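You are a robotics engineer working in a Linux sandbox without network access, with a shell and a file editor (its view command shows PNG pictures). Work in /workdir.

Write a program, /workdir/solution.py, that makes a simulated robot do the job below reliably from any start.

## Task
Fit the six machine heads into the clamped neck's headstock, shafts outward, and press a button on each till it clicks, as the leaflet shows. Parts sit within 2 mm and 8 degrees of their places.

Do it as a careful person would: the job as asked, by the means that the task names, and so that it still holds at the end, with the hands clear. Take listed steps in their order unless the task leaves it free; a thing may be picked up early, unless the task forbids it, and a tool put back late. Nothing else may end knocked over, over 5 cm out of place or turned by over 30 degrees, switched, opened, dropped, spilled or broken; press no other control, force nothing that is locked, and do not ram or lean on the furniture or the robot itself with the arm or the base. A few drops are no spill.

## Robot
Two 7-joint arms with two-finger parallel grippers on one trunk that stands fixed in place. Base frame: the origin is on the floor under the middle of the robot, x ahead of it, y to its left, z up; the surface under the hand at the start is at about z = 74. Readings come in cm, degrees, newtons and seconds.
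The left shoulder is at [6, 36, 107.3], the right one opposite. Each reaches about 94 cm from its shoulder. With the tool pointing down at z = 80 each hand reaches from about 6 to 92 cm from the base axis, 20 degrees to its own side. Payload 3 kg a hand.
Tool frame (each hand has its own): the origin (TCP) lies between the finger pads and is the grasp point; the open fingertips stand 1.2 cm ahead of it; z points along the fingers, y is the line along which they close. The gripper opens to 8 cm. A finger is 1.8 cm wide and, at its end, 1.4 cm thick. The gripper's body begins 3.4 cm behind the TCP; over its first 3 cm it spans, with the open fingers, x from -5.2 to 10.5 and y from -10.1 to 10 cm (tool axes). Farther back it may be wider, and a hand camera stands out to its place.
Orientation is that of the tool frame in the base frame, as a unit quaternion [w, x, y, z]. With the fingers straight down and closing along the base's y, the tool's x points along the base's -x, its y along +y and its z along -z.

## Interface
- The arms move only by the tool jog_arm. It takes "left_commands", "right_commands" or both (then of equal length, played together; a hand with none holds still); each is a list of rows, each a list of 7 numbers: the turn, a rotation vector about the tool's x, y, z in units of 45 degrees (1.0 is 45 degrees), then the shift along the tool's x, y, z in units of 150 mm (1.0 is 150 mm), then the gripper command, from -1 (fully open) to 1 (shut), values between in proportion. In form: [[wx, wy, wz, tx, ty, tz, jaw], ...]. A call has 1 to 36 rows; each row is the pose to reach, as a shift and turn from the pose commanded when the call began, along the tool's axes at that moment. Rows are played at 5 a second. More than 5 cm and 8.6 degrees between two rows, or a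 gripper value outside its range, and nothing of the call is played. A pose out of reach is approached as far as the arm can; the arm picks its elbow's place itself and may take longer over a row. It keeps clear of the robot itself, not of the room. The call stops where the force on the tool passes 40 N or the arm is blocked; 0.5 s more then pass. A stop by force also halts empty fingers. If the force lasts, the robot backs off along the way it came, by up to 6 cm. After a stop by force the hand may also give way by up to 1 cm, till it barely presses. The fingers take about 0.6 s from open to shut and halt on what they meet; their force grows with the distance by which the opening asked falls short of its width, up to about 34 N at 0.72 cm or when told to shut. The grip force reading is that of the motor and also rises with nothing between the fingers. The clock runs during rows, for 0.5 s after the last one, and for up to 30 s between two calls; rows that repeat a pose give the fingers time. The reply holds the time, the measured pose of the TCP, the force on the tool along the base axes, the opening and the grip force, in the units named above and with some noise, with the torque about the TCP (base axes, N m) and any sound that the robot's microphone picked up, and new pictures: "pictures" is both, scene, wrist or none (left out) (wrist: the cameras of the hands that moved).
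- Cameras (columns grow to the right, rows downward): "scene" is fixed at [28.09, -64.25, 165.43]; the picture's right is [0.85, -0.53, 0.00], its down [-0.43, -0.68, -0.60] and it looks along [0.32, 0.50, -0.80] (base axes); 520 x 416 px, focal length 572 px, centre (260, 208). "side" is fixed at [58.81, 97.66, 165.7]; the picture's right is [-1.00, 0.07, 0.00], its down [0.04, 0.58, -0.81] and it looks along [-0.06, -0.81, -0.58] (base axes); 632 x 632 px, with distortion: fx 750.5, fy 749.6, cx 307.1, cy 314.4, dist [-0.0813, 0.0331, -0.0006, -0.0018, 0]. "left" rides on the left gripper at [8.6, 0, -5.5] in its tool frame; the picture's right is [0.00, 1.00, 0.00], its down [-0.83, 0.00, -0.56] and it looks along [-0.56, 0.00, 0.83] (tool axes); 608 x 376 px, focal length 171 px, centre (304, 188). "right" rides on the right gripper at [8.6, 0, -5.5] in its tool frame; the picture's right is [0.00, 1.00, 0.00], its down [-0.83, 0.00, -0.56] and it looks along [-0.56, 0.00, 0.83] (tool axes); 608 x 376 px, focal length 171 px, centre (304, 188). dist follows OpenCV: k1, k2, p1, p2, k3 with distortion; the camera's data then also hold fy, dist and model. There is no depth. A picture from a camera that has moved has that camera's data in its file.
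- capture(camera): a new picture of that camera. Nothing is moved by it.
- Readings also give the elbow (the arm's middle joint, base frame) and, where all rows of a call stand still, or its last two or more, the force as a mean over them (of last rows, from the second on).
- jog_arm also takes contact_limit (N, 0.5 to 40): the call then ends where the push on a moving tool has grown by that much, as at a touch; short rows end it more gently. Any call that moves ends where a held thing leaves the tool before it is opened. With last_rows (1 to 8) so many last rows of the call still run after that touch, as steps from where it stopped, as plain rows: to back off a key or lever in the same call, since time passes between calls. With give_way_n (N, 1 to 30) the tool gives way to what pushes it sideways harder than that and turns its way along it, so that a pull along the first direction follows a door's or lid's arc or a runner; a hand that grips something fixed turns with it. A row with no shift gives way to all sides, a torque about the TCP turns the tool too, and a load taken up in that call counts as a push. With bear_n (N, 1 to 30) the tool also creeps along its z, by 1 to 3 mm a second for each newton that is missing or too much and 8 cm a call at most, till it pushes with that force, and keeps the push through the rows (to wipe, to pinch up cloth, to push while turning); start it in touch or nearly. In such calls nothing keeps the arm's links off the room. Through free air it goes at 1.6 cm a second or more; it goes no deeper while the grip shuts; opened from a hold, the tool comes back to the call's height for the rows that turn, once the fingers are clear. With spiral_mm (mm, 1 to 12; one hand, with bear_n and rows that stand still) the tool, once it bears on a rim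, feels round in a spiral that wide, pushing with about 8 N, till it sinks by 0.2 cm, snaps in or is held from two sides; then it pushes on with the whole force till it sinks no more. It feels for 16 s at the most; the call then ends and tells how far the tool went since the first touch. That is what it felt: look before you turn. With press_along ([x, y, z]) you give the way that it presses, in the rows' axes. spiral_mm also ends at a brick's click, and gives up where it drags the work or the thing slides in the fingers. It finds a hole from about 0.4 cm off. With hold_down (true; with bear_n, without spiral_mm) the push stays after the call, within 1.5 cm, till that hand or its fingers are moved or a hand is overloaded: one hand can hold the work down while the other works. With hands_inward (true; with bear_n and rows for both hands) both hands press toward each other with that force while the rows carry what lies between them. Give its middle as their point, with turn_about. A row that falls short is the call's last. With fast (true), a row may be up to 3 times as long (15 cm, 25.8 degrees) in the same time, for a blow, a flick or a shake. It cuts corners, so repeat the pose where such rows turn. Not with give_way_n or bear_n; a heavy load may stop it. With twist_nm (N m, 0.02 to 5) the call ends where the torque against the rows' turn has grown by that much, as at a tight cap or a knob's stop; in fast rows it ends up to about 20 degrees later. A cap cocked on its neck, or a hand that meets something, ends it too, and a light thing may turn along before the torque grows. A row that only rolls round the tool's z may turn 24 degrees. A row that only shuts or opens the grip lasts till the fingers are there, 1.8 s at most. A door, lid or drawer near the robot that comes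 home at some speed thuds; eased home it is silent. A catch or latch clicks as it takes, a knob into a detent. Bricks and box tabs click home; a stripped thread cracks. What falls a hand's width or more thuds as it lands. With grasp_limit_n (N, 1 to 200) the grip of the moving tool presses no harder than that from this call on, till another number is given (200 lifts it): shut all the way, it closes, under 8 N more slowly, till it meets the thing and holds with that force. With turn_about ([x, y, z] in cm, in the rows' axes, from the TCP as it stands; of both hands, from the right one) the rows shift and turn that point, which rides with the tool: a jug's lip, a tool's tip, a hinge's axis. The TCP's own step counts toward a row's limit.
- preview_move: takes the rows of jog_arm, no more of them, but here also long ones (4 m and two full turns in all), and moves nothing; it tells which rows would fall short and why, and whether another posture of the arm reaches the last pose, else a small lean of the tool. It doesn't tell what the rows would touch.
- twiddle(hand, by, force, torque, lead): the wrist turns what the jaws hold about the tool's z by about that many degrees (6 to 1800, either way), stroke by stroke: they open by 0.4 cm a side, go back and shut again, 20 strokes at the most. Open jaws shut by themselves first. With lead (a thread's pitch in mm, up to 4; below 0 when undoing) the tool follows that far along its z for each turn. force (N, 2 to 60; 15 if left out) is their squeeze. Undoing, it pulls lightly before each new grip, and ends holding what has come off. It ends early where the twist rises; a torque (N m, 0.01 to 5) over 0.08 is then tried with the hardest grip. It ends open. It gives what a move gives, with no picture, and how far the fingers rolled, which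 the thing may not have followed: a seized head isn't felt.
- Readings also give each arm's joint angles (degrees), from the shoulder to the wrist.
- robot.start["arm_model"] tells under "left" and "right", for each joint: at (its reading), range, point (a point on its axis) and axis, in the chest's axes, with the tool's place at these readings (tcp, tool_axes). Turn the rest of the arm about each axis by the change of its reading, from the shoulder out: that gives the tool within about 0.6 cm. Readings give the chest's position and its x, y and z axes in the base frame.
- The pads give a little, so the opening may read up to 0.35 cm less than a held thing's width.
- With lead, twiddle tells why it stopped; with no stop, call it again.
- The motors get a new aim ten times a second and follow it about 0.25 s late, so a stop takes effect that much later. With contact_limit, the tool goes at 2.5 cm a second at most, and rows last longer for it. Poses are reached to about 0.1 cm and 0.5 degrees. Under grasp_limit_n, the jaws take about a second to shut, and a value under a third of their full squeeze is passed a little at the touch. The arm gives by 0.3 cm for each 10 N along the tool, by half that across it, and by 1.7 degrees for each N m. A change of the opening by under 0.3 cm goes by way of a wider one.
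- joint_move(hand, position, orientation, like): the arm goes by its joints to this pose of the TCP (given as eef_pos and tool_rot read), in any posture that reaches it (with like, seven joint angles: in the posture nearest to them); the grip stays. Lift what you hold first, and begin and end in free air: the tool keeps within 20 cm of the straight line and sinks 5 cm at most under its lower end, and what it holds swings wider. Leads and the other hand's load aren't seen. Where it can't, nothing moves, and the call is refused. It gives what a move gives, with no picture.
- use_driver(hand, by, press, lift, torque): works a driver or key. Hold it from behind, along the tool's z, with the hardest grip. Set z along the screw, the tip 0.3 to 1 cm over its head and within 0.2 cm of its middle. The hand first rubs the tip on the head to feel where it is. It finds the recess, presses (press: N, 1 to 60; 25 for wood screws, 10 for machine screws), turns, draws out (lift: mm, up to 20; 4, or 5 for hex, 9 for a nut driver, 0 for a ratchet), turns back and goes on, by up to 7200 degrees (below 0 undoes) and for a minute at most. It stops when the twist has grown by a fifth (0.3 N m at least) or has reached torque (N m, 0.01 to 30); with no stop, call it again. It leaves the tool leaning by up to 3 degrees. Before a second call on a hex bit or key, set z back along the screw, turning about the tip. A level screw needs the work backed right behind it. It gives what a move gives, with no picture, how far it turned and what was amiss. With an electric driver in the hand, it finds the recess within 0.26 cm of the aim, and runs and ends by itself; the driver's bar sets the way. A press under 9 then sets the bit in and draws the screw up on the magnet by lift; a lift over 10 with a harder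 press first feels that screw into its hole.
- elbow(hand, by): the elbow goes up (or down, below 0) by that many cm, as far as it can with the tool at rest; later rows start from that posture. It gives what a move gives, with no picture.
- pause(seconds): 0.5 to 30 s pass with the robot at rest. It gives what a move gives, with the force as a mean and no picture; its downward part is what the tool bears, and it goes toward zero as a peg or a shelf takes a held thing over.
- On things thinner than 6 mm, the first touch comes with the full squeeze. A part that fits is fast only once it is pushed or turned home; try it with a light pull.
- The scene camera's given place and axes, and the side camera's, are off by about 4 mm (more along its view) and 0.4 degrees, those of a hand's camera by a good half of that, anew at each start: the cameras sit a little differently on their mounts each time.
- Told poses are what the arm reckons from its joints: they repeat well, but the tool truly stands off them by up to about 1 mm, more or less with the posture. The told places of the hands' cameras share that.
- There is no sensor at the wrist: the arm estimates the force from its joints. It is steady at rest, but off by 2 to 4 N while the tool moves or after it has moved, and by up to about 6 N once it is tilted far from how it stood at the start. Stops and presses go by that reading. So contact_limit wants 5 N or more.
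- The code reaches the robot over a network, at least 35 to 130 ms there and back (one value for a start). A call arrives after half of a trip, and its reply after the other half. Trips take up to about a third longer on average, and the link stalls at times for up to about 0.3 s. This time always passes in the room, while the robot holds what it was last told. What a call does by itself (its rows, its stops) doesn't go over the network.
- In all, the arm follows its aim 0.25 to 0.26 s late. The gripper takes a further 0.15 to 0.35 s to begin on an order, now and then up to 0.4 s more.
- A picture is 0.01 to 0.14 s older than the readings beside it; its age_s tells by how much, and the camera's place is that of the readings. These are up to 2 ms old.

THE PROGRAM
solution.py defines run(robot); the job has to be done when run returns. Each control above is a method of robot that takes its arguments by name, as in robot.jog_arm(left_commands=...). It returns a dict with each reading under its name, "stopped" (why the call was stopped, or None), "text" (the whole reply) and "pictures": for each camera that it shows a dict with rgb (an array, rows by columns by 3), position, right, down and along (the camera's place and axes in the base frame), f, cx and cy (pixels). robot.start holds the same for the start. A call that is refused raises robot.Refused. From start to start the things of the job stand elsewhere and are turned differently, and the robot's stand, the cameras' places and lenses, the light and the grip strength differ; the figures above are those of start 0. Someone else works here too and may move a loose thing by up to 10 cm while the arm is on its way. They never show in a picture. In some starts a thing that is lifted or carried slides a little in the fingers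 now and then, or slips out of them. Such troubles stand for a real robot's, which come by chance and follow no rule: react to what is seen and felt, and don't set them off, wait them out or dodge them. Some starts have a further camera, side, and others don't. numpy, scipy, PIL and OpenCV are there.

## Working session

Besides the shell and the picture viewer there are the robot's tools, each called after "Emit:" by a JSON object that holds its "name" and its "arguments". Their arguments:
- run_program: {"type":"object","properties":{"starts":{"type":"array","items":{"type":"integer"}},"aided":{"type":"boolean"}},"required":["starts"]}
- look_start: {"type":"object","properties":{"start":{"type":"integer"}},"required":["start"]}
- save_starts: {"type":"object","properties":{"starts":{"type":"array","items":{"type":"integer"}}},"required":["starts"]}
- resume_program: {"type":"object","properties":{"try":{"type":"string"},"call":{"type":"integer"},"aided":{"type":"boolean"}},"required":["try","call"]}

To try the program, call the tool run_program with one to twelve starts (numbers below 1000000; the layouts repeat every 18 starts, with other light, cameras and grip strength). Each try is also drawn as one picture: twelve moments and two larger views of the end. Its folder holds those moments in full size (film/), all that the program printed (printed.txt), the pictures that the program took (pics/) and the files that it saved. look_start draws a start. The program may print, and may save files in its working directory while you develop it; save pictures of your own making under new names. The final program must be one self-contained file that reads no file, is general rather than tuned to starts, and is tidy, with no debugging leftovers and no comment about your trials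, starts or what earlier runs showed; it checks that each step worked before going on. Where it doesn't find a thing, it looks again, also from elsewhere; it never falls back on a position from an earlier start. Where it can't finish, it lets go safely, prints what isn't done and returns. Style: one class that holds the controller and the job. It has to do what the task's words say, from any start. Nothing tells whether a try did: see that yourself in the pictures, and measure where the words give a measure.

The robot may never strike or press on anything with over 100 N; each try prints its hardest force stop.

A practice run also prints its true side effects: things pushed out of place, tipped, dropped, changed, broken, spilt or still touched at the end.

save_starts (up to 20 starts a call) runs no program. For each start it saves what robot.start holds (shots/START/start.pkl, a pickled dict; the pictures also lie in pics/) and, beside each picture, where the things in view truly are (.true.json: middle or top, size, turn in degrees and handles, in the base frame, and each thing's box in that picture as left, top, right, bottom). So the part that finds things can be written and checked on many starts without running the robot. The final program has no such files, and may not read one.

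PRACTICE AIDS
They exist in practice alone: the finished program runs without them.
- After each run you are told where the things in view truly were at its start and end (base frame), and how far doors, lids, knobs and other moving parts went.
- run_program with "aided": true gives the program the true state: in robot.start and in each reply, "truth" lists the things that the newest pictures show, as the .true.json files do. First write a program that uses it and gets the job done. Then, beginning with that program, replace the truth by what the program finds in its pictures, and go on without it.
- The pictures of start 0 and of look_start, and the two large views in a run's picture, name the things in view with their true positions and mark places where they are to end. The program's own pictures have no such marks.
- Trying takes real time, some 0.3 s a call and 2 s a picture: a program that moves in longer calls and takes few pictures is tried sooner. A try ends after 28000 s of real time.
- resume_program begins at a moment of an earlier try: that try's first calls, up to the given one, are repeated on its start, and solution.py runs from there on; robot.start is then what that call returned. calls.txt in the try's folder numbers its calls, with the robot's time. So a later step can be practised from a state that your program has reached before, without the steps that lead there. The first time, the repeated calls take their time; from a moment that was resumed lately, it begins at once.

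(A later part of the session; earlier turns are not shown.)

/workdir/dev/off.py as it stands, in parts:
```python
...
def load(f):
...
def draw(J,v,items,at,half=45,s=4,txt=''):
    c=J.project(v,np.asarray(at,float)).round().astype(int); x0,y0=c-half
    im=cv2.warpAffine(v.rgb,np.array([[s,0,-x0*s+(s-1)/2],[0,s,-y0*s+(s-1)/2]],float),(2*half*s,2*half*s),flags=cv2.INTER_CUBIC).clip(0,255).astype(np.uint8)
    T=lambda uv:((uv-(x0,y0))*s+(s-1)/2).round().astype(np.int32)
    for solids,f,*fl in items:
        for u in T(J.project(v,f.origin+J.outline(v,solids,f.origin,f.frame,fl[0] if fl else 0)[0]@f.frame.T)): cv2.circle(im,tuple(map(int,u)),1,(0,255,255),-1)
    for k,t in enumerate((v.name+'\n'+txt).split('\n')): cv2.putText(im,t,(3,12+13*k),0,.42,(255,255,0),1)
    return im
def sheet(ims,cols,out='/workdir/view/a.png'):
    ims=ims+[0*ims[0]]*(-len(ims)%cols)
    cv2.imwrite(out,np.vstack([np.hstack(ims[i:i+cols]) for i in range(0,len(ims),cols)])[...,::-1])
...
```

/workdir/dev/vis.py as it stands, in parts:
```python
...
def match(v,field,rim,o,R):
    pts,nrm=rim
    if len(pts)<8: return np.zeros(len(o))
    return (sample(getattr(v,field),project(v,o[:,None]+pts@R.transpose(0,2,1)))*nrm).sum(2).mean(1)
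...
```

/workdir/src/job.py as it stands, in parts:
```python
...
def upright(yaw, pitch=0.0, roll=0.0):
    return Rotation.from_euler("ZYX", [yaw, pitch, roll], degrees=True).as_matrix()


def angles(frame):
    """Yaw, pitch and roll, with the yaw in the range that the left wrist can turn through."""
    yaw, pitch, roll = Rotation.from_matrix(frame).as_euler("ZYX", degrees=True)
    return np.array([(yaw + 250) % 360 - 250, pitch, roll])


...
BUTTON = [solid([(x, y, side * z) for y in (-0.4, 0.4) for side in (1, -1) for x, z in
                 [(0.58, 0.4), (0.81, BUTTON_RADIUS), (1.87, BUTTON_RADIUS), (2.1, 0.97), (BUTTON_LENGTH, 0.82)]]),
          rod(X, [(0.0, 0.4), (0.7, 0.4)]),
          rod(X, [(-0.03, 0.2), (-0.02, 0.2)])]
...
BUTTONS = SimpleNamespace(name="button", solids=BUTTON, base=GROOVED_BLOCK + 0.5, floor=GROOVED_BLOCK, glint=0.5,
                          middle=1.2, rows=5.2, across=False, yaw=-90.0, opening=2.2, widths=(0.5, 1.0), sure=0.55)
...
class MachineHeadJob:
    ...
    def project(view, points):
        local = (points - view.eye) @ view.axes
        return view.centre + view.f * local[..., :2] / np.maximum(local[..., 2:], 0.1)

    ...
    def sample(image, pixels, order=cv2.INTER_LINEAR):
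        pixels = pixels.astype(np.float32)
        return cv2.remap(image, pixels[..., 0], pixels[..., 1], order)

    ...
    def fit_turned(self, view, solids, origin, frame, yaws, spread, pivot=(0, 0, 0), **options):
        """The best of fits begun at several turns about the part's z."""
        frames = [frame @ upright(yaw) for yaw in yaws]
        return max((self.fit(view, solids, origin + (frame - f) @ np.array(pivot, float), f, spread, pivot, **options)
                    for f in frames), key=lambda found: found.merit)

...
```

```bash
cd /workdir; cat > dev/log.sh <<'EOF'
# compact log: sh dev/log.sh run [pattern]
grep -v '^$' /workdir/runs/$1/printed.txt | grep -v '^  j\|^      miss\|LOOK' | cut -c1-190
EOF
for s in 1 0 11 12; do echo == $s; sh dev/log.sh 014_start$s | grep 'SHAFT\|hole [0-9]:\|END\|CRASH' ; grep -c 'thread_button<.* n1[0-9] ' runs/014_start$s/printed.txt; done
```

```text
== 1
  SHAFT far hole 1 {'gap': 0.34, 'aside': -0.06, 'roll': -1.29} [(array([ 3.78, -0.03,  0.66]), -94.0, 95, [80.4, 81.4])]
  SHAFT far hole 1 {'gap': 0.03, 'aside': 0.02, 'roll': 2.39} [(array([ 3.38, -0.03,  0.66]), -90.0, 90, [80.5, 81.4])]
  SHAFT far hole 2 {'gap': 0.18, 'aside': -0.0, 'roll': 0.58} [(array([ 3.59, -0.03,  0.66]), -89.0, 90, [80.5, 81.3])]
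  SHAFT far hole 2 {'gap': -0.0, 'aside': -0.04, 'roll': 1.75} [(array([ 3.39, -0.03,  0.66]), -90.0, 90, [80.5, 81.4])]
  SHAFT far hole 3 {'gap': 0.12, 'aside': -0.07, 'roll': -0.79} [(array([ 3.6 , -0.13,  0.66]), -91.0, 90, [80.5, 81.3])]
  SHAFT far hole 3 {'gap': 0.04, 'aside': -0.08, 'roll': 0.15} [(array([ 3.4 , -0.13,  0.66]), -91.0, 90, [80.5, 81.4])]
  SHAFT near hole 1 {'gap': 0.12, 'aside': -0.27, 'roll': 2.15} [(array([ 3.62, -0.29,  0.66]), -93.0, 90, [80.5, 81.3])]
  SHAFT near hole 1 {'gap': 0.06, 'aside': -0.18, 'roll': 2.44} [(array([ 3.42, -0.19,  0.66]), -93.0, 90, [80.5, 81.4])]
  SHAFT near hole 2 {'gap': 0.23, 'aside': 0.15, 'roll': 2.47} [(array([3.71, 0.11, 0.66]), -89.0, 90, [80.5, 81.3])]
  SHAFT near hole 2 {'gap': 0.05, 'aside': 0.07, 'roll': 1.42} [(array([3.41, 0.01, 0.66]), -89.0, 90, [80.5, 81.4])]
  SHAFT near hole 3 {'gap': 0.22, 'aside': 0.05, 'roll': 3.69} [(array([3.7 , 0.01, 0.66]), -90.0, 90, [80.5, 81.3])]
  SHAFT near hole 3 {'gap': 0.03, 'aside': 0.08, 'roll': -1.05} [(array([3.4 , 0.11, 0.66]), -89.0, 90, [80.5, 81.4])]
END [(1, 1), (1, 1), (1, 1), (1, 1), (1, 1), (1, 1)] t 510.0 cpu 14
7
== 0
  SHAFT far hole 1 {'gap': 0.13, 'aside': 0.08, 'roll': 1.68} [(array([3.51, 0.01, 0.66]), -89.0, 90, [80.5, 81.3])]
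  SHAFT far hole 1 {'gap': 0.05, 'aside': 0.11, 'roll': 2.38} [(array([3.31, 0.11, 0.66]), -89.0, 90, [80.5, 81.4])]
  SHAFT far hole 2 {'gap': 0.44, 'aside': 0.28, 'roll': 0.41} [(array([3.7 , 0.21, 0.66]), -90.0, 95, [80.3, 81.4])]
  SHAFT far hole 2 {'gap': 0.08, 'aside': 0.25, 'roll': -0.62} [(array([3.3 , 0.21, 0.66]), -87.0, 90, [80.5, 81.4])]
  SHAFT far hole 3 {'gap': 0.13, 'aside': 0.34, 'roll': -4.39} [(array([3.68, 0.31, 0.66]), -86.0, 97, [80.3, 81.4])]
  SHAFT far hole 3 {'gap': 0.05, 'aside': 0.34, 'roll': 11.44} [(array([3.28, 0.31, 0.66]), -86.0, 90, [80.3, 81.6])]
  SHAFT near hole 1 {'gap': 0.07, 'aside': -0.09, 'roll': 0.66} [(array([ 3.69, -0.07,  0.66]), -91.0, 91, [80.5, 81.3])]
  SHAFT near hole 1 {'gap': 0.03, 'aside': -0.05, 'roll': 0.96} [(array([3.49, 0.03, 0.66]), -91.0, 90, [80.5, 81.4])]
  SHAFT near hole 2 {'gap': 0.36, 'aside': 0.01, 'roll': -0.7} [(array([4.  , 0.03, 0.66]), -88.0, 96, [80.3, 81.4])]
  SHAFT near hole 2 {'gap': 0.08, 'aside': 0.04, 'roll': 11.46} [(array([3.5 , 0.03, 0.66]), -91.0, 90, [80.4, 81.5])]
  SHAFT near hole 3 {'gap': 0.05, 'aside': 0.09, 'roll': 1.07} [(array([3.72, 0.03, 0.66]), -90.0, 91, [80.5, 81.3])]
  SHAFT near hole 3 {'gap': 0.02, 'aside': 0.19, 'roll': -0.18} [(array([3.52, 0.13, 0.66]), -88.0, 90, [80.5, 81.4])]
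END [(1, 1), (1, 1), (1, 1), (1, 1), (1, 1), (1, 1)] t 497.7 cpu 13
6
== 11
  SHAFT far hole 1 {'gap': 0.42, 'aside': -0.14, 'roll': 0.9} [(array([ 3.63, -0.14,  0.75]), -91.0, 90, [80.5, 81.3])]
  SHAFT far hole 1 {'gap': 0.17, 'aside': -0.2, 'roll': 1.31} [(array([ 3.43, -0.14,  0.75]), -92.0, 90, [80.5, 81.4])]
  SHAFT far hole 2 {'gap': 0.38, 'aside': -0.06, 'roll': -1.54} [(array([ 3.64, -0.04,  0.75]), -91.0, 91, [80.5, 81.3])]
  SHAFT far hole 2 {'gap': 0.17, 'aside': 0.0, 'roll': 1.31} [(array([ 3.44, -0.04,  0.75]), -90.0, 90, [80.5, 81.4])]
far hole 3: the button is no longer where it was
far hole 3: the button is no longer where it was
  SHAFT far hole 3 {'gap': 0.36, 'aside': 0.16, 'roll': -0.97} [(array([3.85, 0.16, 0.75]), -87.0, 96, [80.3, 81.4])]
  SHAFT far hole 3 {'gap': 0.17, 'aside': 0.15, 'roll': 14.09} [(array([3.45, 0.16, 0.75]), -88.0, 90, [80.3, 81.6])]
  SHAFT near hole 1 {'gap': 0.44, 'aside': -0.07, 'roll': -1.3} [(array([ 3.77, -0.09,  0.75]), -89.0, 96, [80.3, 81.4])]
  SHAFT near hole 1 {'gap': 0.02, 'aside': -0.07, 'roll': -13.98} [(array([3.37, 0.01, 0.75]), -91.0, 90, [80.3, 81.6])]
near hole 2: the button is no longer where it was
near hole 2: a pose is out of reach
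near hole 2: a pose is out of reach
near hole 3: a pose is out of reach
near hole 3: a pose is out of reach
near hole 3: a pose is out of reach
END [(1, 1), (1, 1), (1, 1), (1, 1), (1, 0), (1, 0)] t 561.7 cpu 14
4
== 12
  SHAFT far hole 1 {'gap': 0.22, 'aside': -0.11, 'roll': 1.95} [(array([ 3.61, -0.17,  0.68]), -90.0, 90, [80.5, 81.3])]
  SHAFT far hole 1 {'gap': 0.15, 'aside': -0.07, 'roll': -0.27} [(array([ 3.41, -0.07,  0.68]), -90.0, 90, [80.5, 81.4])]
  SHAFT far hole 2 {'gap': 0.13, 'aside': 0.16, 'roll': 0.29} [(array([3.72, 0.13, 0.68]), -87.0, 90, [80.5, 81.3])]
  SHAFT far hole 2 {'gap': 0.06, 'aside': 0.13, 'roll': -0.31} [(array([3.42, 0.03, 0.68]), -88.0, 90, [80.5, 81.4])]
  SHAFT far hole 3 {'gap': 0.22, 'aside': 0.05, 'roll': -1.04} [(array([ 3.63, -0.07,  0.68]), -89.0, 90, [80.5, 81.3])]
  SHAFT far hole 3 {'gap': 0.08, 'aside': -0.02, 'roll': 0.64} [(array([ 3.43, -0.07,  0.68]), -90.0, 90, [80.5, 81.4])]
near hole 1: the button is no longer where it was
  SHAFT near hole 1 {'gap': 0.02, 'aside': 0.04, 'roll': 1.65} [(array([3.69, 0.03, 0.68]), -90.0, 90, [80.5, 81.3])]
  SHAFT near hole 1 {'gap': 0.04, 'aside': -0.01, 'roll': -0.18} [(array([3.39, 0.03, 0.68]), -90.0, 90, [80.5, 81.4])]
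  SHAFT near hole 2 {'gap': 0.29, 'aside': -0.12, 'roll': 0.64} [(array([ 3.68, -0.07,  0.68]), -92.0, 90, [80.5, 81.3])]
  SHAFT near hole 2 {'gap': 0.05, 'aside': -0.03, 'roll': 5.97} [(array([3.38, 0.03, 0.68]), -91.0, 90, [80.5, 81.4])]
near hole 3: the fingers met something on the way to the button
near hole 3: a pose is out of reach
near hole 3: a pose is out of reach
END [(1, 1), (1, 1), (1, 1), (1, 1), (1, 1), (1, 0)] t 499.9 cpu 13
6
```

```bash
cd /workdir && grep -v '^$' runs/014_start11/printed.txt | sed -n '/STEP fit_button far hole 3/,$p' | grep -v 'level_button\|press_button\|thread_button\|SHAFT' | awk '/miss/{printf " %s", $0; next}{printf "\n%s", $0}' | sed 's/  */ /g' | cut -c1-200 | grep -v '^ *miss' | head -70; echo; grep -v '^$' runs/014_start12/printed.txt | sed -n '/STEP fit_button near hole 3/,$p' | awk '/miss/{printf " %s", $0; next}{printf "\n%s", $0}' | sed 's/  */ /g'| cut -c1-200 | head -30
```

```text
STEP fit_button far hole 3 call 165
 j166 t292 travel<close_look n22 [77.84 11.95 81.72] [-58.6 -0.2 0.1] F [-1.1 -0.8 0.6] op 2.2 miss [-0.02 0.05 -0.08]
 LOOK v036_close_look call 167
 FITT close_look<fetch 0.80 [ 0.01 -0.03 0. 0. 0. -0.16] [-58.4 0. 0. ] | est-true [-0.06 -0.08 -0.05] yaw 87 tilt 90 span 2.2
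 FIT close_look<fetch 0.80 [0. 0. 0. 0. 0. 0.05] | est-true [-0.06 -0.08 -0.05] yaw 87 tilt 90 span 2.2
 j168 t299 travel<close_look n28 [63.64 11.98 88.22] [-215.6 0.1 -0.1] F [ 1.3 -1. 0.5] op 2.2 
 j169 t302 travel<close_look n11 [77.56 12.23 81.73] [-238.4 -0.1 0.1] F [ 0.5 -0.4 1.2] op 2.2 miss [-0.1 0.05 -0.07]
 LOOK v037_close_look call 170
 FITT close_look<fetch 0.71 [-0.15 -0.02 0. 0. 0. -2.75] [-241.1 0. 0. ] | est-true [-0.29 0.05 -0.05] yaw 84 tilt 90 span 2.2
 FIT close_look<fetch 0.71 [-0. -0.01 0. 0. 0. -1.04] | est-true [-0.29 0.04 -0.05] yaw 83 tilt 90 span 2.2
 j171 t308 travel<close_look n28 [63.77 11.78 88.2 ] [-83.8 -0.2 -0.2] F [2.1 0.3 0.7] op 2.2 
 j172 t311 travel<close_look n11 [77.87 11.69 81.81] [-62.5 -0.3 0. ] F [0.3 0.9 1.2] op 2.2 miss [-0.07 -0.06 0.01]
 LOOK v038_close_look call 173
 FITT close_look<fetch 0.79 [-0.14 -0.04 0. 0. 0. 3.72] [-58.4 0. 0. ] | est-true [-0.06 -0.08 -0.05] yaw 87 tilt 90 span 2.2
 FIT close_look<fetch 0.79 [ 0. 0.01 0. 0. 0. -0.08] | est-true [-0.06 -0.07 -0.05] yaw 86 tilt 90 span 2.2
 j174 t317 travel<close_look n28 [63.63 12.09 88.15] [-216.7 -0.1 -0.1] F [ 1.1 -0.1 0.8] op 2.2 
 j175 t320 travel<close_look n11 [77.58 12.24 81.75] [-238.3 -0.2 -0.1] F [0.2 0.2 0. ] op 2.2 miss [-0.09 0.06 -0.05]
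 LOOK v039_close_look call 176
 FITT close_look<fetch 0.68 [-0.18 0.02 0. 0. 0. -3.72] [-242.2 0. 0. ] | est-true [-0.33 0.07 -0.05] yaw 83 tilt 90 span 2.2
 FIT close_look<fetch 0.68 [-0. -0.01 0. 0. 0. -0.63] | est-true [-0.33 0.06 -0.05] yaw 82 tilt 90 span 2.2
far hole 3: the button is no longer where it was
 j177 t322 shift<attempt n6 [77.62 12.22 85.79] [-238.3 -0.2 -0.1] F [ 0.5 -0.5 -0.1] op 2.2 miss [ 0.04 -0.02 0.04]
 j178 t328 travel<survey n26 [63.61 10.71 96.64] [-81.8 -0.3 0.1] F [ 0.2 -0.8 -0.2] op 2.2 
 j179 t331 travel<survey n14 [ 65.69 10.05 101.16] [ 0.1 0.1 -0.1] F [-0.5 0.2 -0.3] op 2.2 miss [0.09 0.03 0.01]
 LOOK v040_survey call 180
SURVEY button [([78.7, 12.7, 76.2], -149), ([83.2, 15.4, 76.2], -149), ([81.4, 8.3, 76.2], -149), ([86.3, 10.7, 76.2], -149)]
 j181 t338 travel<close_look n30 [77.44 12.01 81.79] [-148.8 0. 0. ] F [0.5 0.9 1. ] op 2.2 miss [-0.08 0.04 -0.01]
 LOOK v041_close_look call 182
 FITT close_look<fetch 0.19 [ 1. -0.88 0. 0. 0. -3.88] [-152.8 0. 0. ] | est-true [ 1.09 -0.83 -0.05] yaw -8 tilt 90 span 2.2
 FITT close_look<fetch 0.73 [ 0.02 0.05 0. 0. 0. 13. ] [-63.9 0. 0. ] | est-true [-0.09 -0.08 -0.05] yaw 81 tilt 90 span 2.2
 FIT close_look<fetch 0.71 [0.02 0.04 0. 0. 0. 4. ] | est-true [-0.07 -0.05 -0.05] yaw 85 tilt 90 span 2.2
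 j183 t344 travel<close_look n27 [77.88 11.96 81.74] [-60. 0.1 -0.3] F [ 0.8 -0.2 2.3] op 2.2 miss [ 0.02 0.07 -0.06]
 LOOK v042_close_look call 184
 FITT close_look<fetch 0.81 [0.01 0.02 0. 0. 0. 0.95] [-58.9 0. 0. ] | est-true [-0.06 -0.03 -0.05] yaw 86 tilt 90 span 2.2
 FIT close_look<fetch 0.81 [ 0. -0. 0. 0. 0. 0.07] | est-true [-0.06 -0.03 -0.05] yaw 86 tilt 90 span 2.2
 j185 t351 travel<close_look n28 [63.56 12.08 88.14] [-216.3 -0. -0.5] F [1. 0.3 0.4] op 2.2 
 j186 t354 travel<close_look n11 [77.67 12.16 81.79] [-238.9 -0.1 0.1] F [-0.4 1.2 0.5] op 2.2 miss [-0.03 -0.04 -0.01]
 LOOK v043_close_look call 187
 FITT close_look<fetch 0.66 [-0.17 0.05 0. 0. 0. -3.64] [-242.5 0. 0. ] | est-true [-0.32 0.07 -0.05] yaw 83 tilt 90 span 2.2
 FIT close_look<fetch 0.66 [-0. -0. 0. 0. 0. -0.] | est-true [-0.32 0.07 -0.05] yaw 83 tilt 90 span 2.2
 j188 t360 travel<close_look n28 [63.6 11.69 88.18] [-84.6 -0.2 -0. ] F [-0.9 0.6 -0.6] op 2.2 
 j189 t363 travel<close_look n11 [77.97 11.81 81.81] [-62.9 -0.2 -0.1] F [1.1 0.3 2.1] op 2.2 miss [0.05 0.09 0.01]
 LOOK v044_close_look call 190
 FITT close_look<fetch 0.78 [-0.19 -0. 0. 0. 0. 4.71] [-57.8 0. 0. ] | est-true [-0.08 -0.08 -0.05] yaw 87 tilt 90 span 2.2
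 FIT close_look<fetch 0.78 [-0. -0.01 0. 0. 0. -0.39] | est-true [-0.08 -0.08 -0.05] yaw 87 tilt 90 span 2.2
far hole 3: the button is no longer where it was
 j191 t365 shift<attempt n6 [77.97 11.81 85.74] [-62.9 -0.2 -0.1] F [ 0.5 -0.4 0.7] op 2.2 miss [ 0. 0. -0.07]
 j192 t369 travel<survey n17 [ 65.6 9.84 101.16] [ 0.5 -0. 0.2] F [ 0.7 -0.5 -0.3] op 2.2 miss [-0. -0.18 0.01]
 LOOK v045_survey call 193
SURVEY button [([77.1, 13.0, 76.2], -58), ([81.5, 15.8, 76.2], -58), ([79.8, 8.7, 76.2], -58), ([84.2, 11.4, 76.2], -58)]
 j194 t373 travel<close_look n18 [77.83 11.9 81.8 ] [-57.8 -0. 0.2] F [ 0.5 -1.3 0.8] op 2.2 miss [0.01 0.03 0. ]
 LOOK v046_close_look call 195
 FITT close_look<fetch 0.80 [0.04 0.02 0. 0. 0. 0.16] [-57.9 0. 0. ] | est-true [-0.04 -0.08 -0.05] yaw 87 tilt 90 span 2.2
 FIT close_look<fetch 0.81 [-0. -0.01 0. 0. 0. -0.98] | est-true [-0.03 -0.09 -0.05] yaw 86 tilt 90 span 2.2
 j196 t375 settle<grasp n4 [77.8 11.78 79.14] [-58.8 0.1 0.1] F [0.1 0.2 0.6] op 2.2 miss [-0.05 -0.06 -0.06]
 j197 t376 settle<grasp n2 [77.93 11.87 79.28] [-58.8 0.1 0.1] F [-0.1 -0.2 -0.2] op 2.2 miss [0.08 0.03 0.08]
 j198 t377 settle<grasp n2 [77.84 11.85 79.12] [-59.2 -0.1 -0.4] F [-0.4 0.9 0.8] op 2.2 miss [-0.01 0.01 -0.08]
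 j199 t379 grasp<fetch n6 [77.79 11.83 77.32] [-58.7 -0.3 0.2] F [0.9 0.9 0.9] op 2.2 miss [-0.06 -0.01 0.02]
 j200 t380 set_fingers<grasp n2 [77.81 11.84 77.34] [-58.7 -0.3 0.2] F [1.4 1.4 1.3] op 0.75 
 j201 t381 shift<fetch n3 [77.78 11.81 78.83] [-58.7 -0.3 0.2] F [ 0.3 -0.5 0.5] op 0.75 miss [-0.03 -0.03 -0.01] miss [-0.02 0.04 -0.04] miss [-0.01 -0.04 0.01] miss [ 0.04 -0.01 -0.01] miss [ 0.04 -
 LOOK v048_button_on_shaft call 214
 FIT button_on_shaft<button_on_shaft 0.73 [ 0.09 -0.01 0. 0. 0. 2.81] | est-true [ 0.02 -0.04 -0.08] yaw -0 tilt 90 span 4.0 miss [ 0.01 -0. 0.04] miss [0.19 0.1 0.02] miss [-0.24 -0.03 -0.12]
 LOOK v049_button_on_shaft call 218
 FIT button_on_shaft<button_on_shaft 0.74 [ 0.03 -0.01 0. 0. 0. 2.04] | est-true [-0.03 -0.05 -0.08] yaw 0 tilt 90 span 4.0 miss [ 0.06 -0.06 0.04]
STEP fit_button near hole 1 call 219
 j220 t417 travel<close_look n22 [82.12 14.71 81.76] [-57.9 -3.3 -0.1] F [-0.7 0.3 -0.1] op 2.2 miss [-0.07 0.06 -0.04]
 LOOK v050_close_look call 221
 FITT close_look<fetch 0.79 [ 0.06 0.02 0. 0. 0. -0.42] [-58.4 0. 0. ] | est-true [-0.07 -0.07 -0.05] yaw -89 tilt 90 span 2.2
 FIT close_look<fetch 0.79 [-0. -0. 0. 0. 0. -0.38] | est-true [-0.07 -0.07 -0.05] yaw -90 tilt 90 span 2.2


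STEP fit_button near hole 3 call 259
 j260 t467 travel<close_look n27 [81. -0.66 82.13] [-71. -15. -2.] F [-0.6 0.5 0.3] op 2.2 miss [-0.03 0.03 0.08]
 LOOK v053_close_look call 261
 FITT close_look<fetch 0.74 [-0.47 -0.26 0. 0. 0. -2.11] [-72.9 0. 0. ] | est-true [-0.05 0.04 0.02] yaw -88 tilt 90 span 2.2
 FIT close_look<fetch 0.74 [-0. -0.01 0. 0. 0. -0.86] | est-true [-0.06 0.03 0.02] yaw -89 tilt 90 span 2.2
 j262 t469 settle<grasp n4 [80.75 -0.3 79.61] [-73.7 -18. -3.7] F [-1.5 -1.8 -1.1] op 2.2 miss [ 0.05 -0.02 0.06]
 j263 t470 settle<grasp n2 [80.67 -0.23 79.46] [-73.4 -18. -4.4] F [-1.7 -0.9 -1.2] op 2.2 miss [-0.03 0.05 -0.09]
 j264 t471 settle<grasp n2 [80.67 -0.29 79.51] [-74.1 -17.8 -3.7] F [-1.3 -1.9 0.3] op 2.2 miss [-0.03 -0.01 -0.04]
 j265 t473 grasp<fetch n6 [80.57 -0.16 78.18] [-74.1 -17.8 -3.7] F [-1.8 -2.8 0. ] op 2.2 ['left hand out of reach, approached as far as the arm can: row 5 (row 5: the arm is stretched; short by 0.5 c
near hole 3: the fingers met something on the way to the button
 j266 t475 shift<attempt n6 [80.58 -0.2 82.12] [-73.9 -18.2 -4.1] F [-1.5 -0.7 0.6] op 2.2 miss [ 0.01 -0.04 -0.06]
 j267 t480 travel<survey n22 [ 65.51 15.05 101.19] [ 0.3 -0.1 0.2] F [-0.1 -0.4 0.8] op 2.2 miss [-0.09 0. -0.03]
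 LOOK v054_survey call 268
 j269 t482 travel<survey n8 [ 55.65 14.99 101.25] [ 0.3 0.1 -0.1] F [-0.3 -1.7 -0.1] op 2.2 miss [ 0.05 -0.02 0.03]
 LOOK v055_survey call 270
SURVEY button [([75.8, -5.0, 76.3], -88), ([71.6, -14.6, 76.3], -88), ([75.6, -9.6, 76.3], -88), ([75.8, -14.6, 76.3], -88)]
 j271 t487 travel<close_look n22 [74.72 -6.4 88.22] [-87.9 0. 0. ] F [-0.6 -1.3 -1.1] op 2.2 ['left hand out of reach, approached as far as the arm can: row 18 (row 18: the arm is stretched; short by 
 j272 t488 travel<close_look n4 [74.77 -6.3 87.02] [-87.9 -0. 0.2] F [ 0.2 -1.6 -0.4] op 2.2 ['left hand out of reach, approached as far as the arm can: row 1 (row 1: the arm is stretched; short by 1.
near hole 3: a pose is out of reach
 j273 t490 shift<attempt n6 [74.68 -6.25 91.01] [-87.9 -0. 0.2] F [-0.1 -1.4 0.9] op 2.2 miss [-0.09 0.05 -0.01]
 j274 t492 travel<close_look n13 [ 70.14 -16.13 88.25] [-88.1 3. 10. ] F [-1. -2.2 1.7] op 2.2 ['left hand out of reach, approached as far as the arm can: row 9 (row 9: the arm is stretched; short by 
 j275 t494 travel<close_look n4 [ 70.35 -15.95 86.22] [-88.1 3. 10.2] F [-0.9 -1.1 -0.3] op 2.2 ['left hand out of reach, approached as far as the arm can: row 2 (row 2: the arm is stretched; short by
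near hole 3: a pose is out of reach
 j276 t495 shift<attempt n6 [ 70.29 -15.95 90.24] [-88.1 3. 10.2] F [-0.4 -1.1 -0.3] op 2.2 miss [-0.06 0. 0.02]
 j277 t500 travel<run n18 [ 50.66 8.04 105.18] [ 0.3 0.1 -0.2] F [-0.8 -0.5 1. ] op 2.2 miss [ 0.03 0.05 -0.04]
END [(1, 1), (1, 1), (1, 1), (1, 1), (1, 1), (1, 0)] t 499.9 cpu 13
```

```bash
cd /workdir && grep -h 'out of reach, app' runs/014_start1[12]/printed.txt | cut -c1-330; cat > dev/t.py <<'EOF'
from off import *
import re
def slack(place,frame):
    wrist = place + 20.7 * frame[:, 2] - (6,36,107.3)
    radial = wrist - frame[:, 2] * (wrist @ frame[:, 2])
    return 71.9 - norm(wrist - 8.8 * radial / norm(radial))
for f in glob.glob('/workdir/runs/014_start*/printed.txt'):
    for l in open(f):
        m=re.match(r'  j\d+ t\d+ (\S+) n\d+ \[([^\]]*)\] \[([^\]]*)\]',l)
        if m:
            p,a=np.array(m[2].split(),float),np.array(m[3].split(),float)
            s=slack(p,upright(*a))
            if 'out of reach' in l or s<1.2: print(f[-20:-12],m[1],p,a,round(s,2),'SHORT' if 'out of reach' in l else '')
ims=[]
for n in (36,38,42,44,46,50):
    J,v=load(glob.glob(f'/workdir/runs/014_start11/v{n:03d}*')[0])
    o=J.place.copy(); o[2]=J.centre[2]+BUTTONS.base; fr=upright(angles(J.frame)[0]); o-=1.38*fr[:,0]
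    opt=dict(pivot=1.2*X,floor=J.centre[2]+BUTTONS.floor,tries=2500)
    b=J.fit_turned(v,BUTTON,o,fr,(0,),(1.2,1.2,0,0,0,12),**opt)
    ring = BUTTON[1].points[:24] @ b.frame.T
    txt=str([round(float(np.median(J.sample(v.rgb[..., 1], J.project(v, b.origin + size * ring)[None])))) for size in (0.2, 0.78)])
    ims.append(draw(J,v,[],b.origin+b.frame[:,0],half=24,s=6,txt=txt))
    ims.append(draw(J,v,[(BUTTON,b,opt['floor'])],b.origin+b.frame[:,0],half=24,s=6))
sheet(ims,4)
EOF
cd dev && python3 t.py
```

```text
  j266 t527 travel<close_look n20 [ 66.78 -20.79  88.21] [-88.7  -0.2  10. ] F [-0.2  0.4  0. ] op 2.2  ['left hand out of reach, approached as far as the arm can: row 16 (row 16: the arm is stretched; short by 2.3 cm and 0.0 degrees)']
  j267 t528 travel<close_look n4 [ 66.88 -20.77  87.93] [-88.7  -0.2  10.1] F [1.1 0.8 0.9] op 2.2  ['left hand out of reach, approached as far as the arm can: row 1 (row 1: the arm is stretched; short by 1.8 cm and 0.0 degrees)']
  j269 t532 travel<close_look n11 [ 69.34 -16.    88.08] [-88.7  -3.3   1.9] F [0.  1.5 1.3] op 2.2  ['left hand out of reach, approached as far as the arm can: row 6 (row 6: the arm is stretched; short by 1.2 cm and 0.0 degrees)']
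  j270 t533 travel<close_look n5 [ 69.43 -15.95  87.8 ] [-88.8  -3.2   2. ] F [0.3 1.2 0.6] op 2.2  ['left hand out of reach, approached as far as the arm can: row 1 (row 1: the arm is stretched; short by 1.6 cm and 0.0 degrees)']
  j272 t538 travel<close_look n12 [ 68.32 -20.89  88.18] [-88.7  -3.2  11.9] F [0.4 0.8 0.5] op 2.2  ['left hand out of reach, approached as far as the arm can: row 7 (row 7: the arm is stretched; short by 1.9 cm and 0.0 degrees)']
  j273 t538 travel<close_look n5 [ 68.41 -20.87  87.87] [-88.8  -3.1  12.1] F [0.7 0.4 0.7] op 2.2  ['left hand out of reach, approached as far as the arm can: row 1 (row 1: the arm is stretched; short by 1.7 cm and 0.0 degrees)']
  j277 t549 travel<close_look n21 [ 71.56 -11.04  88.12] [-88.5  -0.1   0.1] F [0.  0.8 0.3] op 2.2  ['left hand out of reach, approached as far as the arm can: row 17 (row 17: the arm is stretched; short by 2.2 cm and 0.0 degrees)']
  j278 t550 travel<close_look n4 [ 71.73 -11.    87.1 ] [-88.5   0.1   0.4] F [-0.5 -0.4  0.6] op 2.2  ['left hand out of reach, approached as far as the arm can: row 1 (row 1: the arm is stretched; short by 1.2 cm and 0.0 degrees)']
  j280 t555 travel<close_look n13 [ 66.73 -20.84  88.18] [-88.2  -0.4   9.6] F [-0.1  0.4 -0.7] op 2.2  ['left hand out of reach, approached as far as the arm can: row 9 (row 9: the arm is stretched; short by 2.5 cm and 0.0 degrees)']
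  j281 t556 travel<close_look n4 [ 66.94 -20.71  87.22] [-88.   -0.5   9.7] F [ 0.6 -0.3 -0.1] op 2.2  ['left hand out of reach, approached as far as the arm can: row 1 (row 1: the arm is stretched; short by 1.2 cm and 0.0 degrees)']
  j265 t473 grasp<fetch n6 [80.57 -0.16 78.18] [-74.1 -17.8  -3.7] F [-1.8 -2.8  0. ] op 2.2  ['left hand out of reach, approached as far as the arm can: row 5 (row 5: the arm is stretched; short by 0.5 cm and 0.0 degrees)']
  j271 t487 travel<close_look n22 [74.72 -6.4  88.22] [-87.9   0.    0. ] F [-0.6 -1.3 -1.1] op 2.2  ['left hand out of reach, approached as far as the arm can: row 18 (row 18: the arm is stretched; short by 1.1 cm and 0.0 degrees)']
  j272 t488 travel<close_look n4 [74.77 -6.3  87.02] [-87.9  -0.    0.2] F [ 0.2 -1.6 -0.4] op 2.2  ['left hand out of reach, approached as far as the arm can: row 1 (row 1: the arm is stretched; short by 1.0 cm and 0.0 degrees)']
  j274 t492 travel<close_look n13 [ 70.14 -16.13  88.25] [-88.1   3.   10. ] F [-1.  -2.2  1.7] op 2.2  ['left hand out of reach, approached as far as the arm can: row 9 (row 9: the arm is stretched; short by 1.1 cm and 0.0 degrees)']
  j275 t494 travel<close_look n4 [ 70.35 -15.95  86.22] [-88.1   3.   10.2] F [-0.9 -1.1 -0.3] op 2.2  ['left hand out of reach, approached as far as the arm can: row 2 (row 2: the arm is stretched; short by 2.1 cm and 0.0 degrees)']
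_start12 settle<level_button [ 72.71 -13.26  84.06] [ 0.  -9.1 -0.2] 0.25 
_start12 press_button<fit_button [ 74.26 -10.91  81.93] [  0.6 -11.8  -0.1] 0.9 
_start12 shift<press_button [ 74.13 -11.01  81.84] [ -0.  -12.    0.3] 0.93 
_start12 shift<press_button [ 74.18 -10.96  84.3 ] [ -0.  -12.    0.3] 1.11 
_start12 settle<level_button [71.92 -9.18 83.89] [ 0.1 -0.1 -0. ] 0.76 
_start12 press_button<fit_button [74.31 -6.93 81.71] [ 0.  -2.6 -0.3] 0.67 
_start12 settle<press_button [74.1  -6.92 81.74] [ 0.5 -3.   0.2] 0.87 
_start12 shift<press_button [74.21 -6.92 81.67] [ 0.2 -3.3 -0. ] 0.9 
_start12 shift<press_button [74.22 -6.92 84.24] [ 0.2 -3.3 -0. ] 1.04 
_start12 travel<close_look [81.   -0.66 82.13] [-71. -15.  -2.] -0.0 
_start12 settle<grasp [80.75 -0.3  79.61] [-73.7 -18.   -3.7] 0.03 
_start12 settle<grasp [80.67 -0.23 79.46] [-73.4 -18.   -4.4] -0.05 
_start12 settle<grasp [80.67 -0.29 79.51] [-74.1 -17.8  -3.7] 0.02 
_start12 grasp<fetch [80.57 -0.16 78.18] [-74.1 -17.8  -3.7] -0.02 SHORT
_start12 shift<attempt [80.58 -0.2  82.12] [-73.9 -18.2  -4.1] 0.41 
_start12 travel<close_look [74.72 -6.4  88.22] [-87.9   0.    0. ] -0.07 SHORT
_start12 travel<close_look [74.77 -6.3  87.02] [-87.9  -0.    0.2] 0.02 SHORT
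_start12 shift<attempt [74.68 -6.25 91.01] [-87.9  -0.    0.2] -0.01 
_start12 travel<close_look [ 70.14 -16.13  88.25] [-88.1   3.   10. ] -0.04 SHORT
_start12 travel<close_look [ 70.35 -15.95  86.22] [-88.1   3.   10.2] -0.04 SHORT
_start12 shift<attempt [ 70.29 -15.95  90.24] [-88.1   3.   10.2] -0.02 
_start11 settle<level_button [ 72.31 -18.33  84.16] [ -0.  -21.    0.1] -0.01 
_start11 settle<level_button [ 72.42 -18.19  84.03] [  0.5 -21.1   0. ] -0.01 
_start11 settle<level_button [ 72.43 -18.23  84.14] [  0.  -21.1   0. ] 0.0 
_start11 press_button<fit_button [ 74.28 -15.84  81.83] [  0.5 -15.1 -12. ] 0.74 
_start11 settle<press_button [ 73.91 -15.86  81.78] [ -0.  -15.1 -12. ] 1.01 
_start11 shift<press_button [ 74.04 -15.85  81.83] [  0.  -14.6 -12. ] 0.82 
_start11 shift<press_button [ 74.06 -15.88  84.29] [  0.  -14.6 -12. ] 1.04 
_start11 settle<level_button [ 72.63 -14.25  84.02] [  0.2 -12.2  -0.1] 0.45 
_start11 press_button<fit_button [ 74.21 -11.91  81.78] [  0.3 -14.7  -0.1] 1.04 
_start11 shift<press_button [ 74.11 -12.01  81.85] [  0.2 -14.7   0.3] 0.99 
_start11 shift<press_button [ 74.13 -11.99  84.33] [  0.2 -14.7   0.3] 1.2 
_start11 settle<level_button [ 72.75 -10.19  83.9 ] [ 0.1 -3.  -0.1] 0.36 
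_start11 press_button<fit_button [74.3  -7.97 81.71] [ 0.1 -6.1 -0. ] 1.04 
_start11 shift<press_button [74.12 -7.89 81.59] [ 0.1 -6.  -0. ] 1.19 
_start11 travel<close_look [ 66.78 -20.79  88.21] [-88.7  -0.2  10. ] 0.03 SHORT
_start11 travel<close_look [ 66.88 -20.77  87.93] [-88.7  -0.2  10.1] -0.0 SHORT
_start11 shift<attempt [ 66.79 -20.7   91.96] [-88.7  -0.2  10.1] 0.0 
_start11 travel<close_look [ 69.34 -16.    88.08] [-88.7  -3.3   1.9] 0.02 SHORT
_start11 travel<close_look [ 69.43 -15.95  87.8 ] [-88.8  -3.2   2. ] -0.01 SHORT
_start11 shift<attempt [ 69.36 -15.85  91.76] [-88.8  -3.2   2. ] -0.04 
_start11 travel<close_look [ 68.32 -20.89  88.18] [-88.7  -3.2  11.9] 0.01 SHORT
_start11 travel<close_look [ 68.41 -20.87  87.87] [-88.8  -3.1  12.1] -0.02 SHORT
_start11 shift<attempt [ 68.4  -20.75  91.93] [-88.7  -3.2  12. ] -0.0 
_start11 travel<close_look [ 71.56 -11.04  88.12] [-88.5  -0.1   0.1] 0.04 SHORT
_start11 travel<close_look [ 71.73 -11.    87.1 ] [-88.5   0.1   0.4] -0.01 SHORT
_start11 shift<attempt [ 71.7  -10.82  91.14] [-88.5   0.1   0.4] -0.02 
_start11 travel<close_look [ 66.73 -20.84  88.18] [-88.2  -0.4   9.6] -0.03 SHORT
_start11 travel<close_look [ 66.94 -20.71  87.22] [-88.   -0.5   9.7] -0.05 SHORT
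_start11 shift<attempt [ 66.9  -20.67  91.17] [-88.   -0.5   9.7] -0.06 
```

View /workdir/view/a.png

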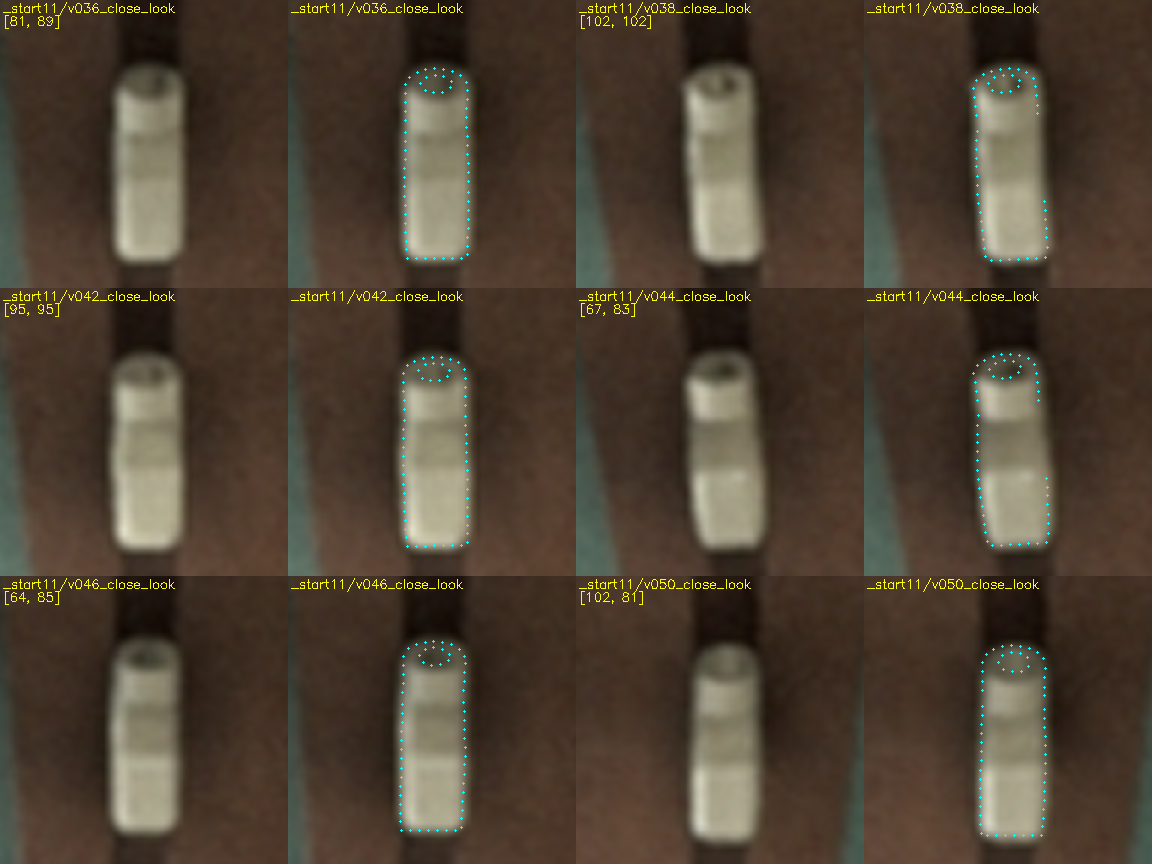

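```bash
cd /workdir
ls shots | tr '\n' ' '; ls shots/0 shots/0/pics; python3 - <<'EOF'
import json,glob
d=json.load(open(glob.glob('/workdir/shots/12/pics/*scene.true.json')[0]))
print(type(d)); 
for t in (d if isinstance(d,list) else d.get('things',d)): print(t)
EOF
```

```text
0 1 10 11 12 13 14 15 16 17 2 3 4 5 6 7 8 9 shots/0:
pics
start.pkl

shots/0/pics:
000_left.json
000_left.png
000_left.true.json
000_right.json
000_right.png
000_right.true.json
000_scene.json
000_scene.png
000_scene.true.json
000_side.json
000_side.png
000_side.true.json
<class 'dict'>
{'name': 'machine head', 'centre': [47.3, 19.4, 76.6], 'size': [1.9, 4.0, 5.0], 'yaw': -81.0, 'tilt': 90, 'foot_top_z': [74.6, 78.5], 'box': [176, 224, 194, 234]}
{'name': 'machine head', 'centre': [48.2, 14.2, 76.6], 'size': [1.9, 4.0, 5.0], 'yaw': -81.0, 'tilt': 90, 'foot_top_z': [74.6, 78.5], 'box': [187, 233, 206, 244]}
{'name': 'machine head', 'centre': [49.0, 9.1, 76.6], 'size': [1.9, 4.0, 5.0], 'yaw': -81.0, 'tilt': 90, 'foot_top_z': [74.6, 78.5], 'box': [199, 243, 218, 254]}
{'name': 'machine head', 'centre': [54.0, 20.5, 76.6], 'size': [1.9, 4.0, 5.0], 'yaw': -81.0, 'tilt': 90, 'foot_top_z': [74.6, 78.5], 'box': [200, 215, 218, 225]}
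{'name': 'machine head', 'centre': [54.9, 15.3, 76.6], 'size': [1.9, 4.0, 5.0], 'yaw': -81.0, 'tilt': 90, 'foot_top_z': [74.6, 78.5], 'box': [212, 224, 230, 234]}
{'name': 'machine head', 'centre': [55.7, 10.2, 76.6], 'size': [1.9, 4.0, 5.0], 'yaw': -81.0, 'tilt': 90, 'foot_top_z': [74.6, 78.5], 'box': [224, 233, 242, 244]}
{'name': 'tuning button', 'centre': [72.5, 8.2, 76.3], 'size': [2.2, 0.8, 2.2], 'yaw': -73.0, 'tilt': 90, 'foot_top_z': [75.2, 77.4], 'box': [295, 225, 303, 234]}
{'name': 'tuning button', 'centre': [74.0, 3.2, 76.3], 'size': [2.2, 0.8, 2.2], 'yaw': -73.0, 'tilt': 90, 'foot_top_z': [75.2, 77.4], 'box': [311, 233, 320, 242]}
{'name': 'tuning button', 'centre': [75.5, -1.8, 76.3], 'size': [2.2, 0.8, 2.2], 'yaw': -73.0, 'tilt': 90, 'foot_top_z': [75.2, 77.4], 'box': [328, 241, 338, 251]}
{'name': 'tuning button', 'centre': [77.4, 9.7, 76.3], 'size': [2.2, 0.8, 2.2], 'yaw': -73.0, 'tilt': 90, 'foot_top_z': [75.2, 77.4], 'box': [308, 217, 317, 226]}
{'name': 'tuning button', 'centre': [79.0, 4.7, 76.3], 'size': [2.2, 0.8, 2.2], 'yaw': -73.0, 'tilt': 90, 'foot_top_z': [75.2, 77.4], 'box': [324, 225, 334, 234]}
{'name': 'tuning button', 'centre': [80.5, -0.2, 76.3], 'size': [2.2, 0.8, 2.2], 'yaw': -73.0, 'tilt': 90, 'foot_top_z': [75.2, 77.4], 'box': [342, 233, 351, 242]}
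{'name': 'drilled walnut block', 'centre': [51.6, 14.8, 75.6], 'size': [16.0, 14.0, 3.2], 'yaw': -81.0, 'tilt': 0, 'foot_top_z': [74.0, 77.2], 'box': [167, 213, 253, 273]}
```

```bash
cd /workdir && cat > dev/lay.py <<'EOF'
from off import *
import pickle
def layout(k):
    st=pickle.load(open(f'/workdir/shots/{k}/start.pkl','rb'))
    import json
    T={}
    for f in glob.glob(f'/workdir/shots/{k}/pics/*.true.json'):
        d=json.load(open(f))
        for t in d.get('things',[]): T[(t['name'],tuple(t['centre']))]=t
    T=list(T.values())
    J=MachineHeadJob.__new__(MachineHeadJob); J.shoulder=np.array([6,36,107.3])
    p=st['pictures']['scene']
    axes=np.stack([p['right'],p['down'],p['along']],1)
    return J,T,st
if __name__=='__main__':
    J,T,st=layout(12)
    print(set(t['name'] for t in T))
EOF
cd dev; python3 lay.py; grep -h '^NECK' ../runs/0{09,10,14}_*/printed.txt | head -3; grep -H '^ALL neck' ../runs/0{09,10}_*/printed.txt | cut -c1-90
```

```text
{'tuning button', 'machine head', 'drilled walnut block'}
NECK [60.8  -6.99 80.24 -0.17] [ 0.02  0.02 -0.12] [0.24 0.09 0.33] [0.48] 0.15
NECK [65.71  3.02 80.24  0.13] [ 0.11  0.18 -0.29] [ 0.16 -0.22 -0.18] [0.49] 0.11
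NECK [ 65.66 -11.98  80.15   0.13] [ 0.   -0.03 -0.03] [-0.29 -0.11  0.1 ] [0.46] 0.26
../runs/009_start0/printed.txt:ALL neck 4.2425466 [60.81 -6.98 80.15] -0.0 [ 0.02 -0.04 -0
../runs/009_start1/printed.txt:ALL neck 4.242549 [65.73  3.01 80.18] 0.1 [ 0.1   0.08 -0.3
../runs/009_start2/printed.txt:ALL neck 4.242627 [ 60.7  -12.01  80.21] 0.1 [0.33 0.33 0.1
../runs/009_start3/printed.txt:ALL neck 4.242374 [65.75 -6.97 80.29] -0.2 [ 0.08 -0.23  0.
../runs/010_start10/printed.txt:ALL neck 4.2425685 [60.7  -7.06 80.16] 0.1 [ 0.19 -0.03 -0
../runs/010_start11/printed.txt:ALL neck 4.2413583 [ 65.65 -11.97  80.22] 0.3 [-0.06  0.01
../runs/010_start12/printed.txt:ALL neck 4.242445 [65.67 -6.97 80.28] 0.3 [0.04 0.14 0.3 ]
../runs/010_start13/printed.txt:ALL neck 4.242613 [60.7  -7.06 80.24] -0.0 [-0.03 -0.04 -0
../runs/010_start14/printed.txt:ALL neck 4.177531 [65.69 -7.02 80.23] 0.0 [0.01 0.05 0.16]
../runs/010_start15/printed.txt:ALL neck 4.2423153 [60.69 -2.04 80.13] 0.1 [-0.04 -0.14 -0
../runs/010_start4/printed.txt:ALL neck 4.117832 [65.76 -2.01 80.23] 0.3 [-0.03 -0.04  0.1
../runs/010_start7/printed.txt:ALL neck 4.2425528 [60.7  -6.96 80.23] 0.2 [ 0.05 -0.07  0.
../runs/010_start8/printed.txt:ALL neck 4.2424316 [65.72 -1.97 80.28] 0.1 [0.08 0.08 0.1 ]
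../runs/010_start9/printed.txt:ALL neck 4.2424693 [70.66 -2.02 80.22] 0.0 [-0.13  0.01  0.
```

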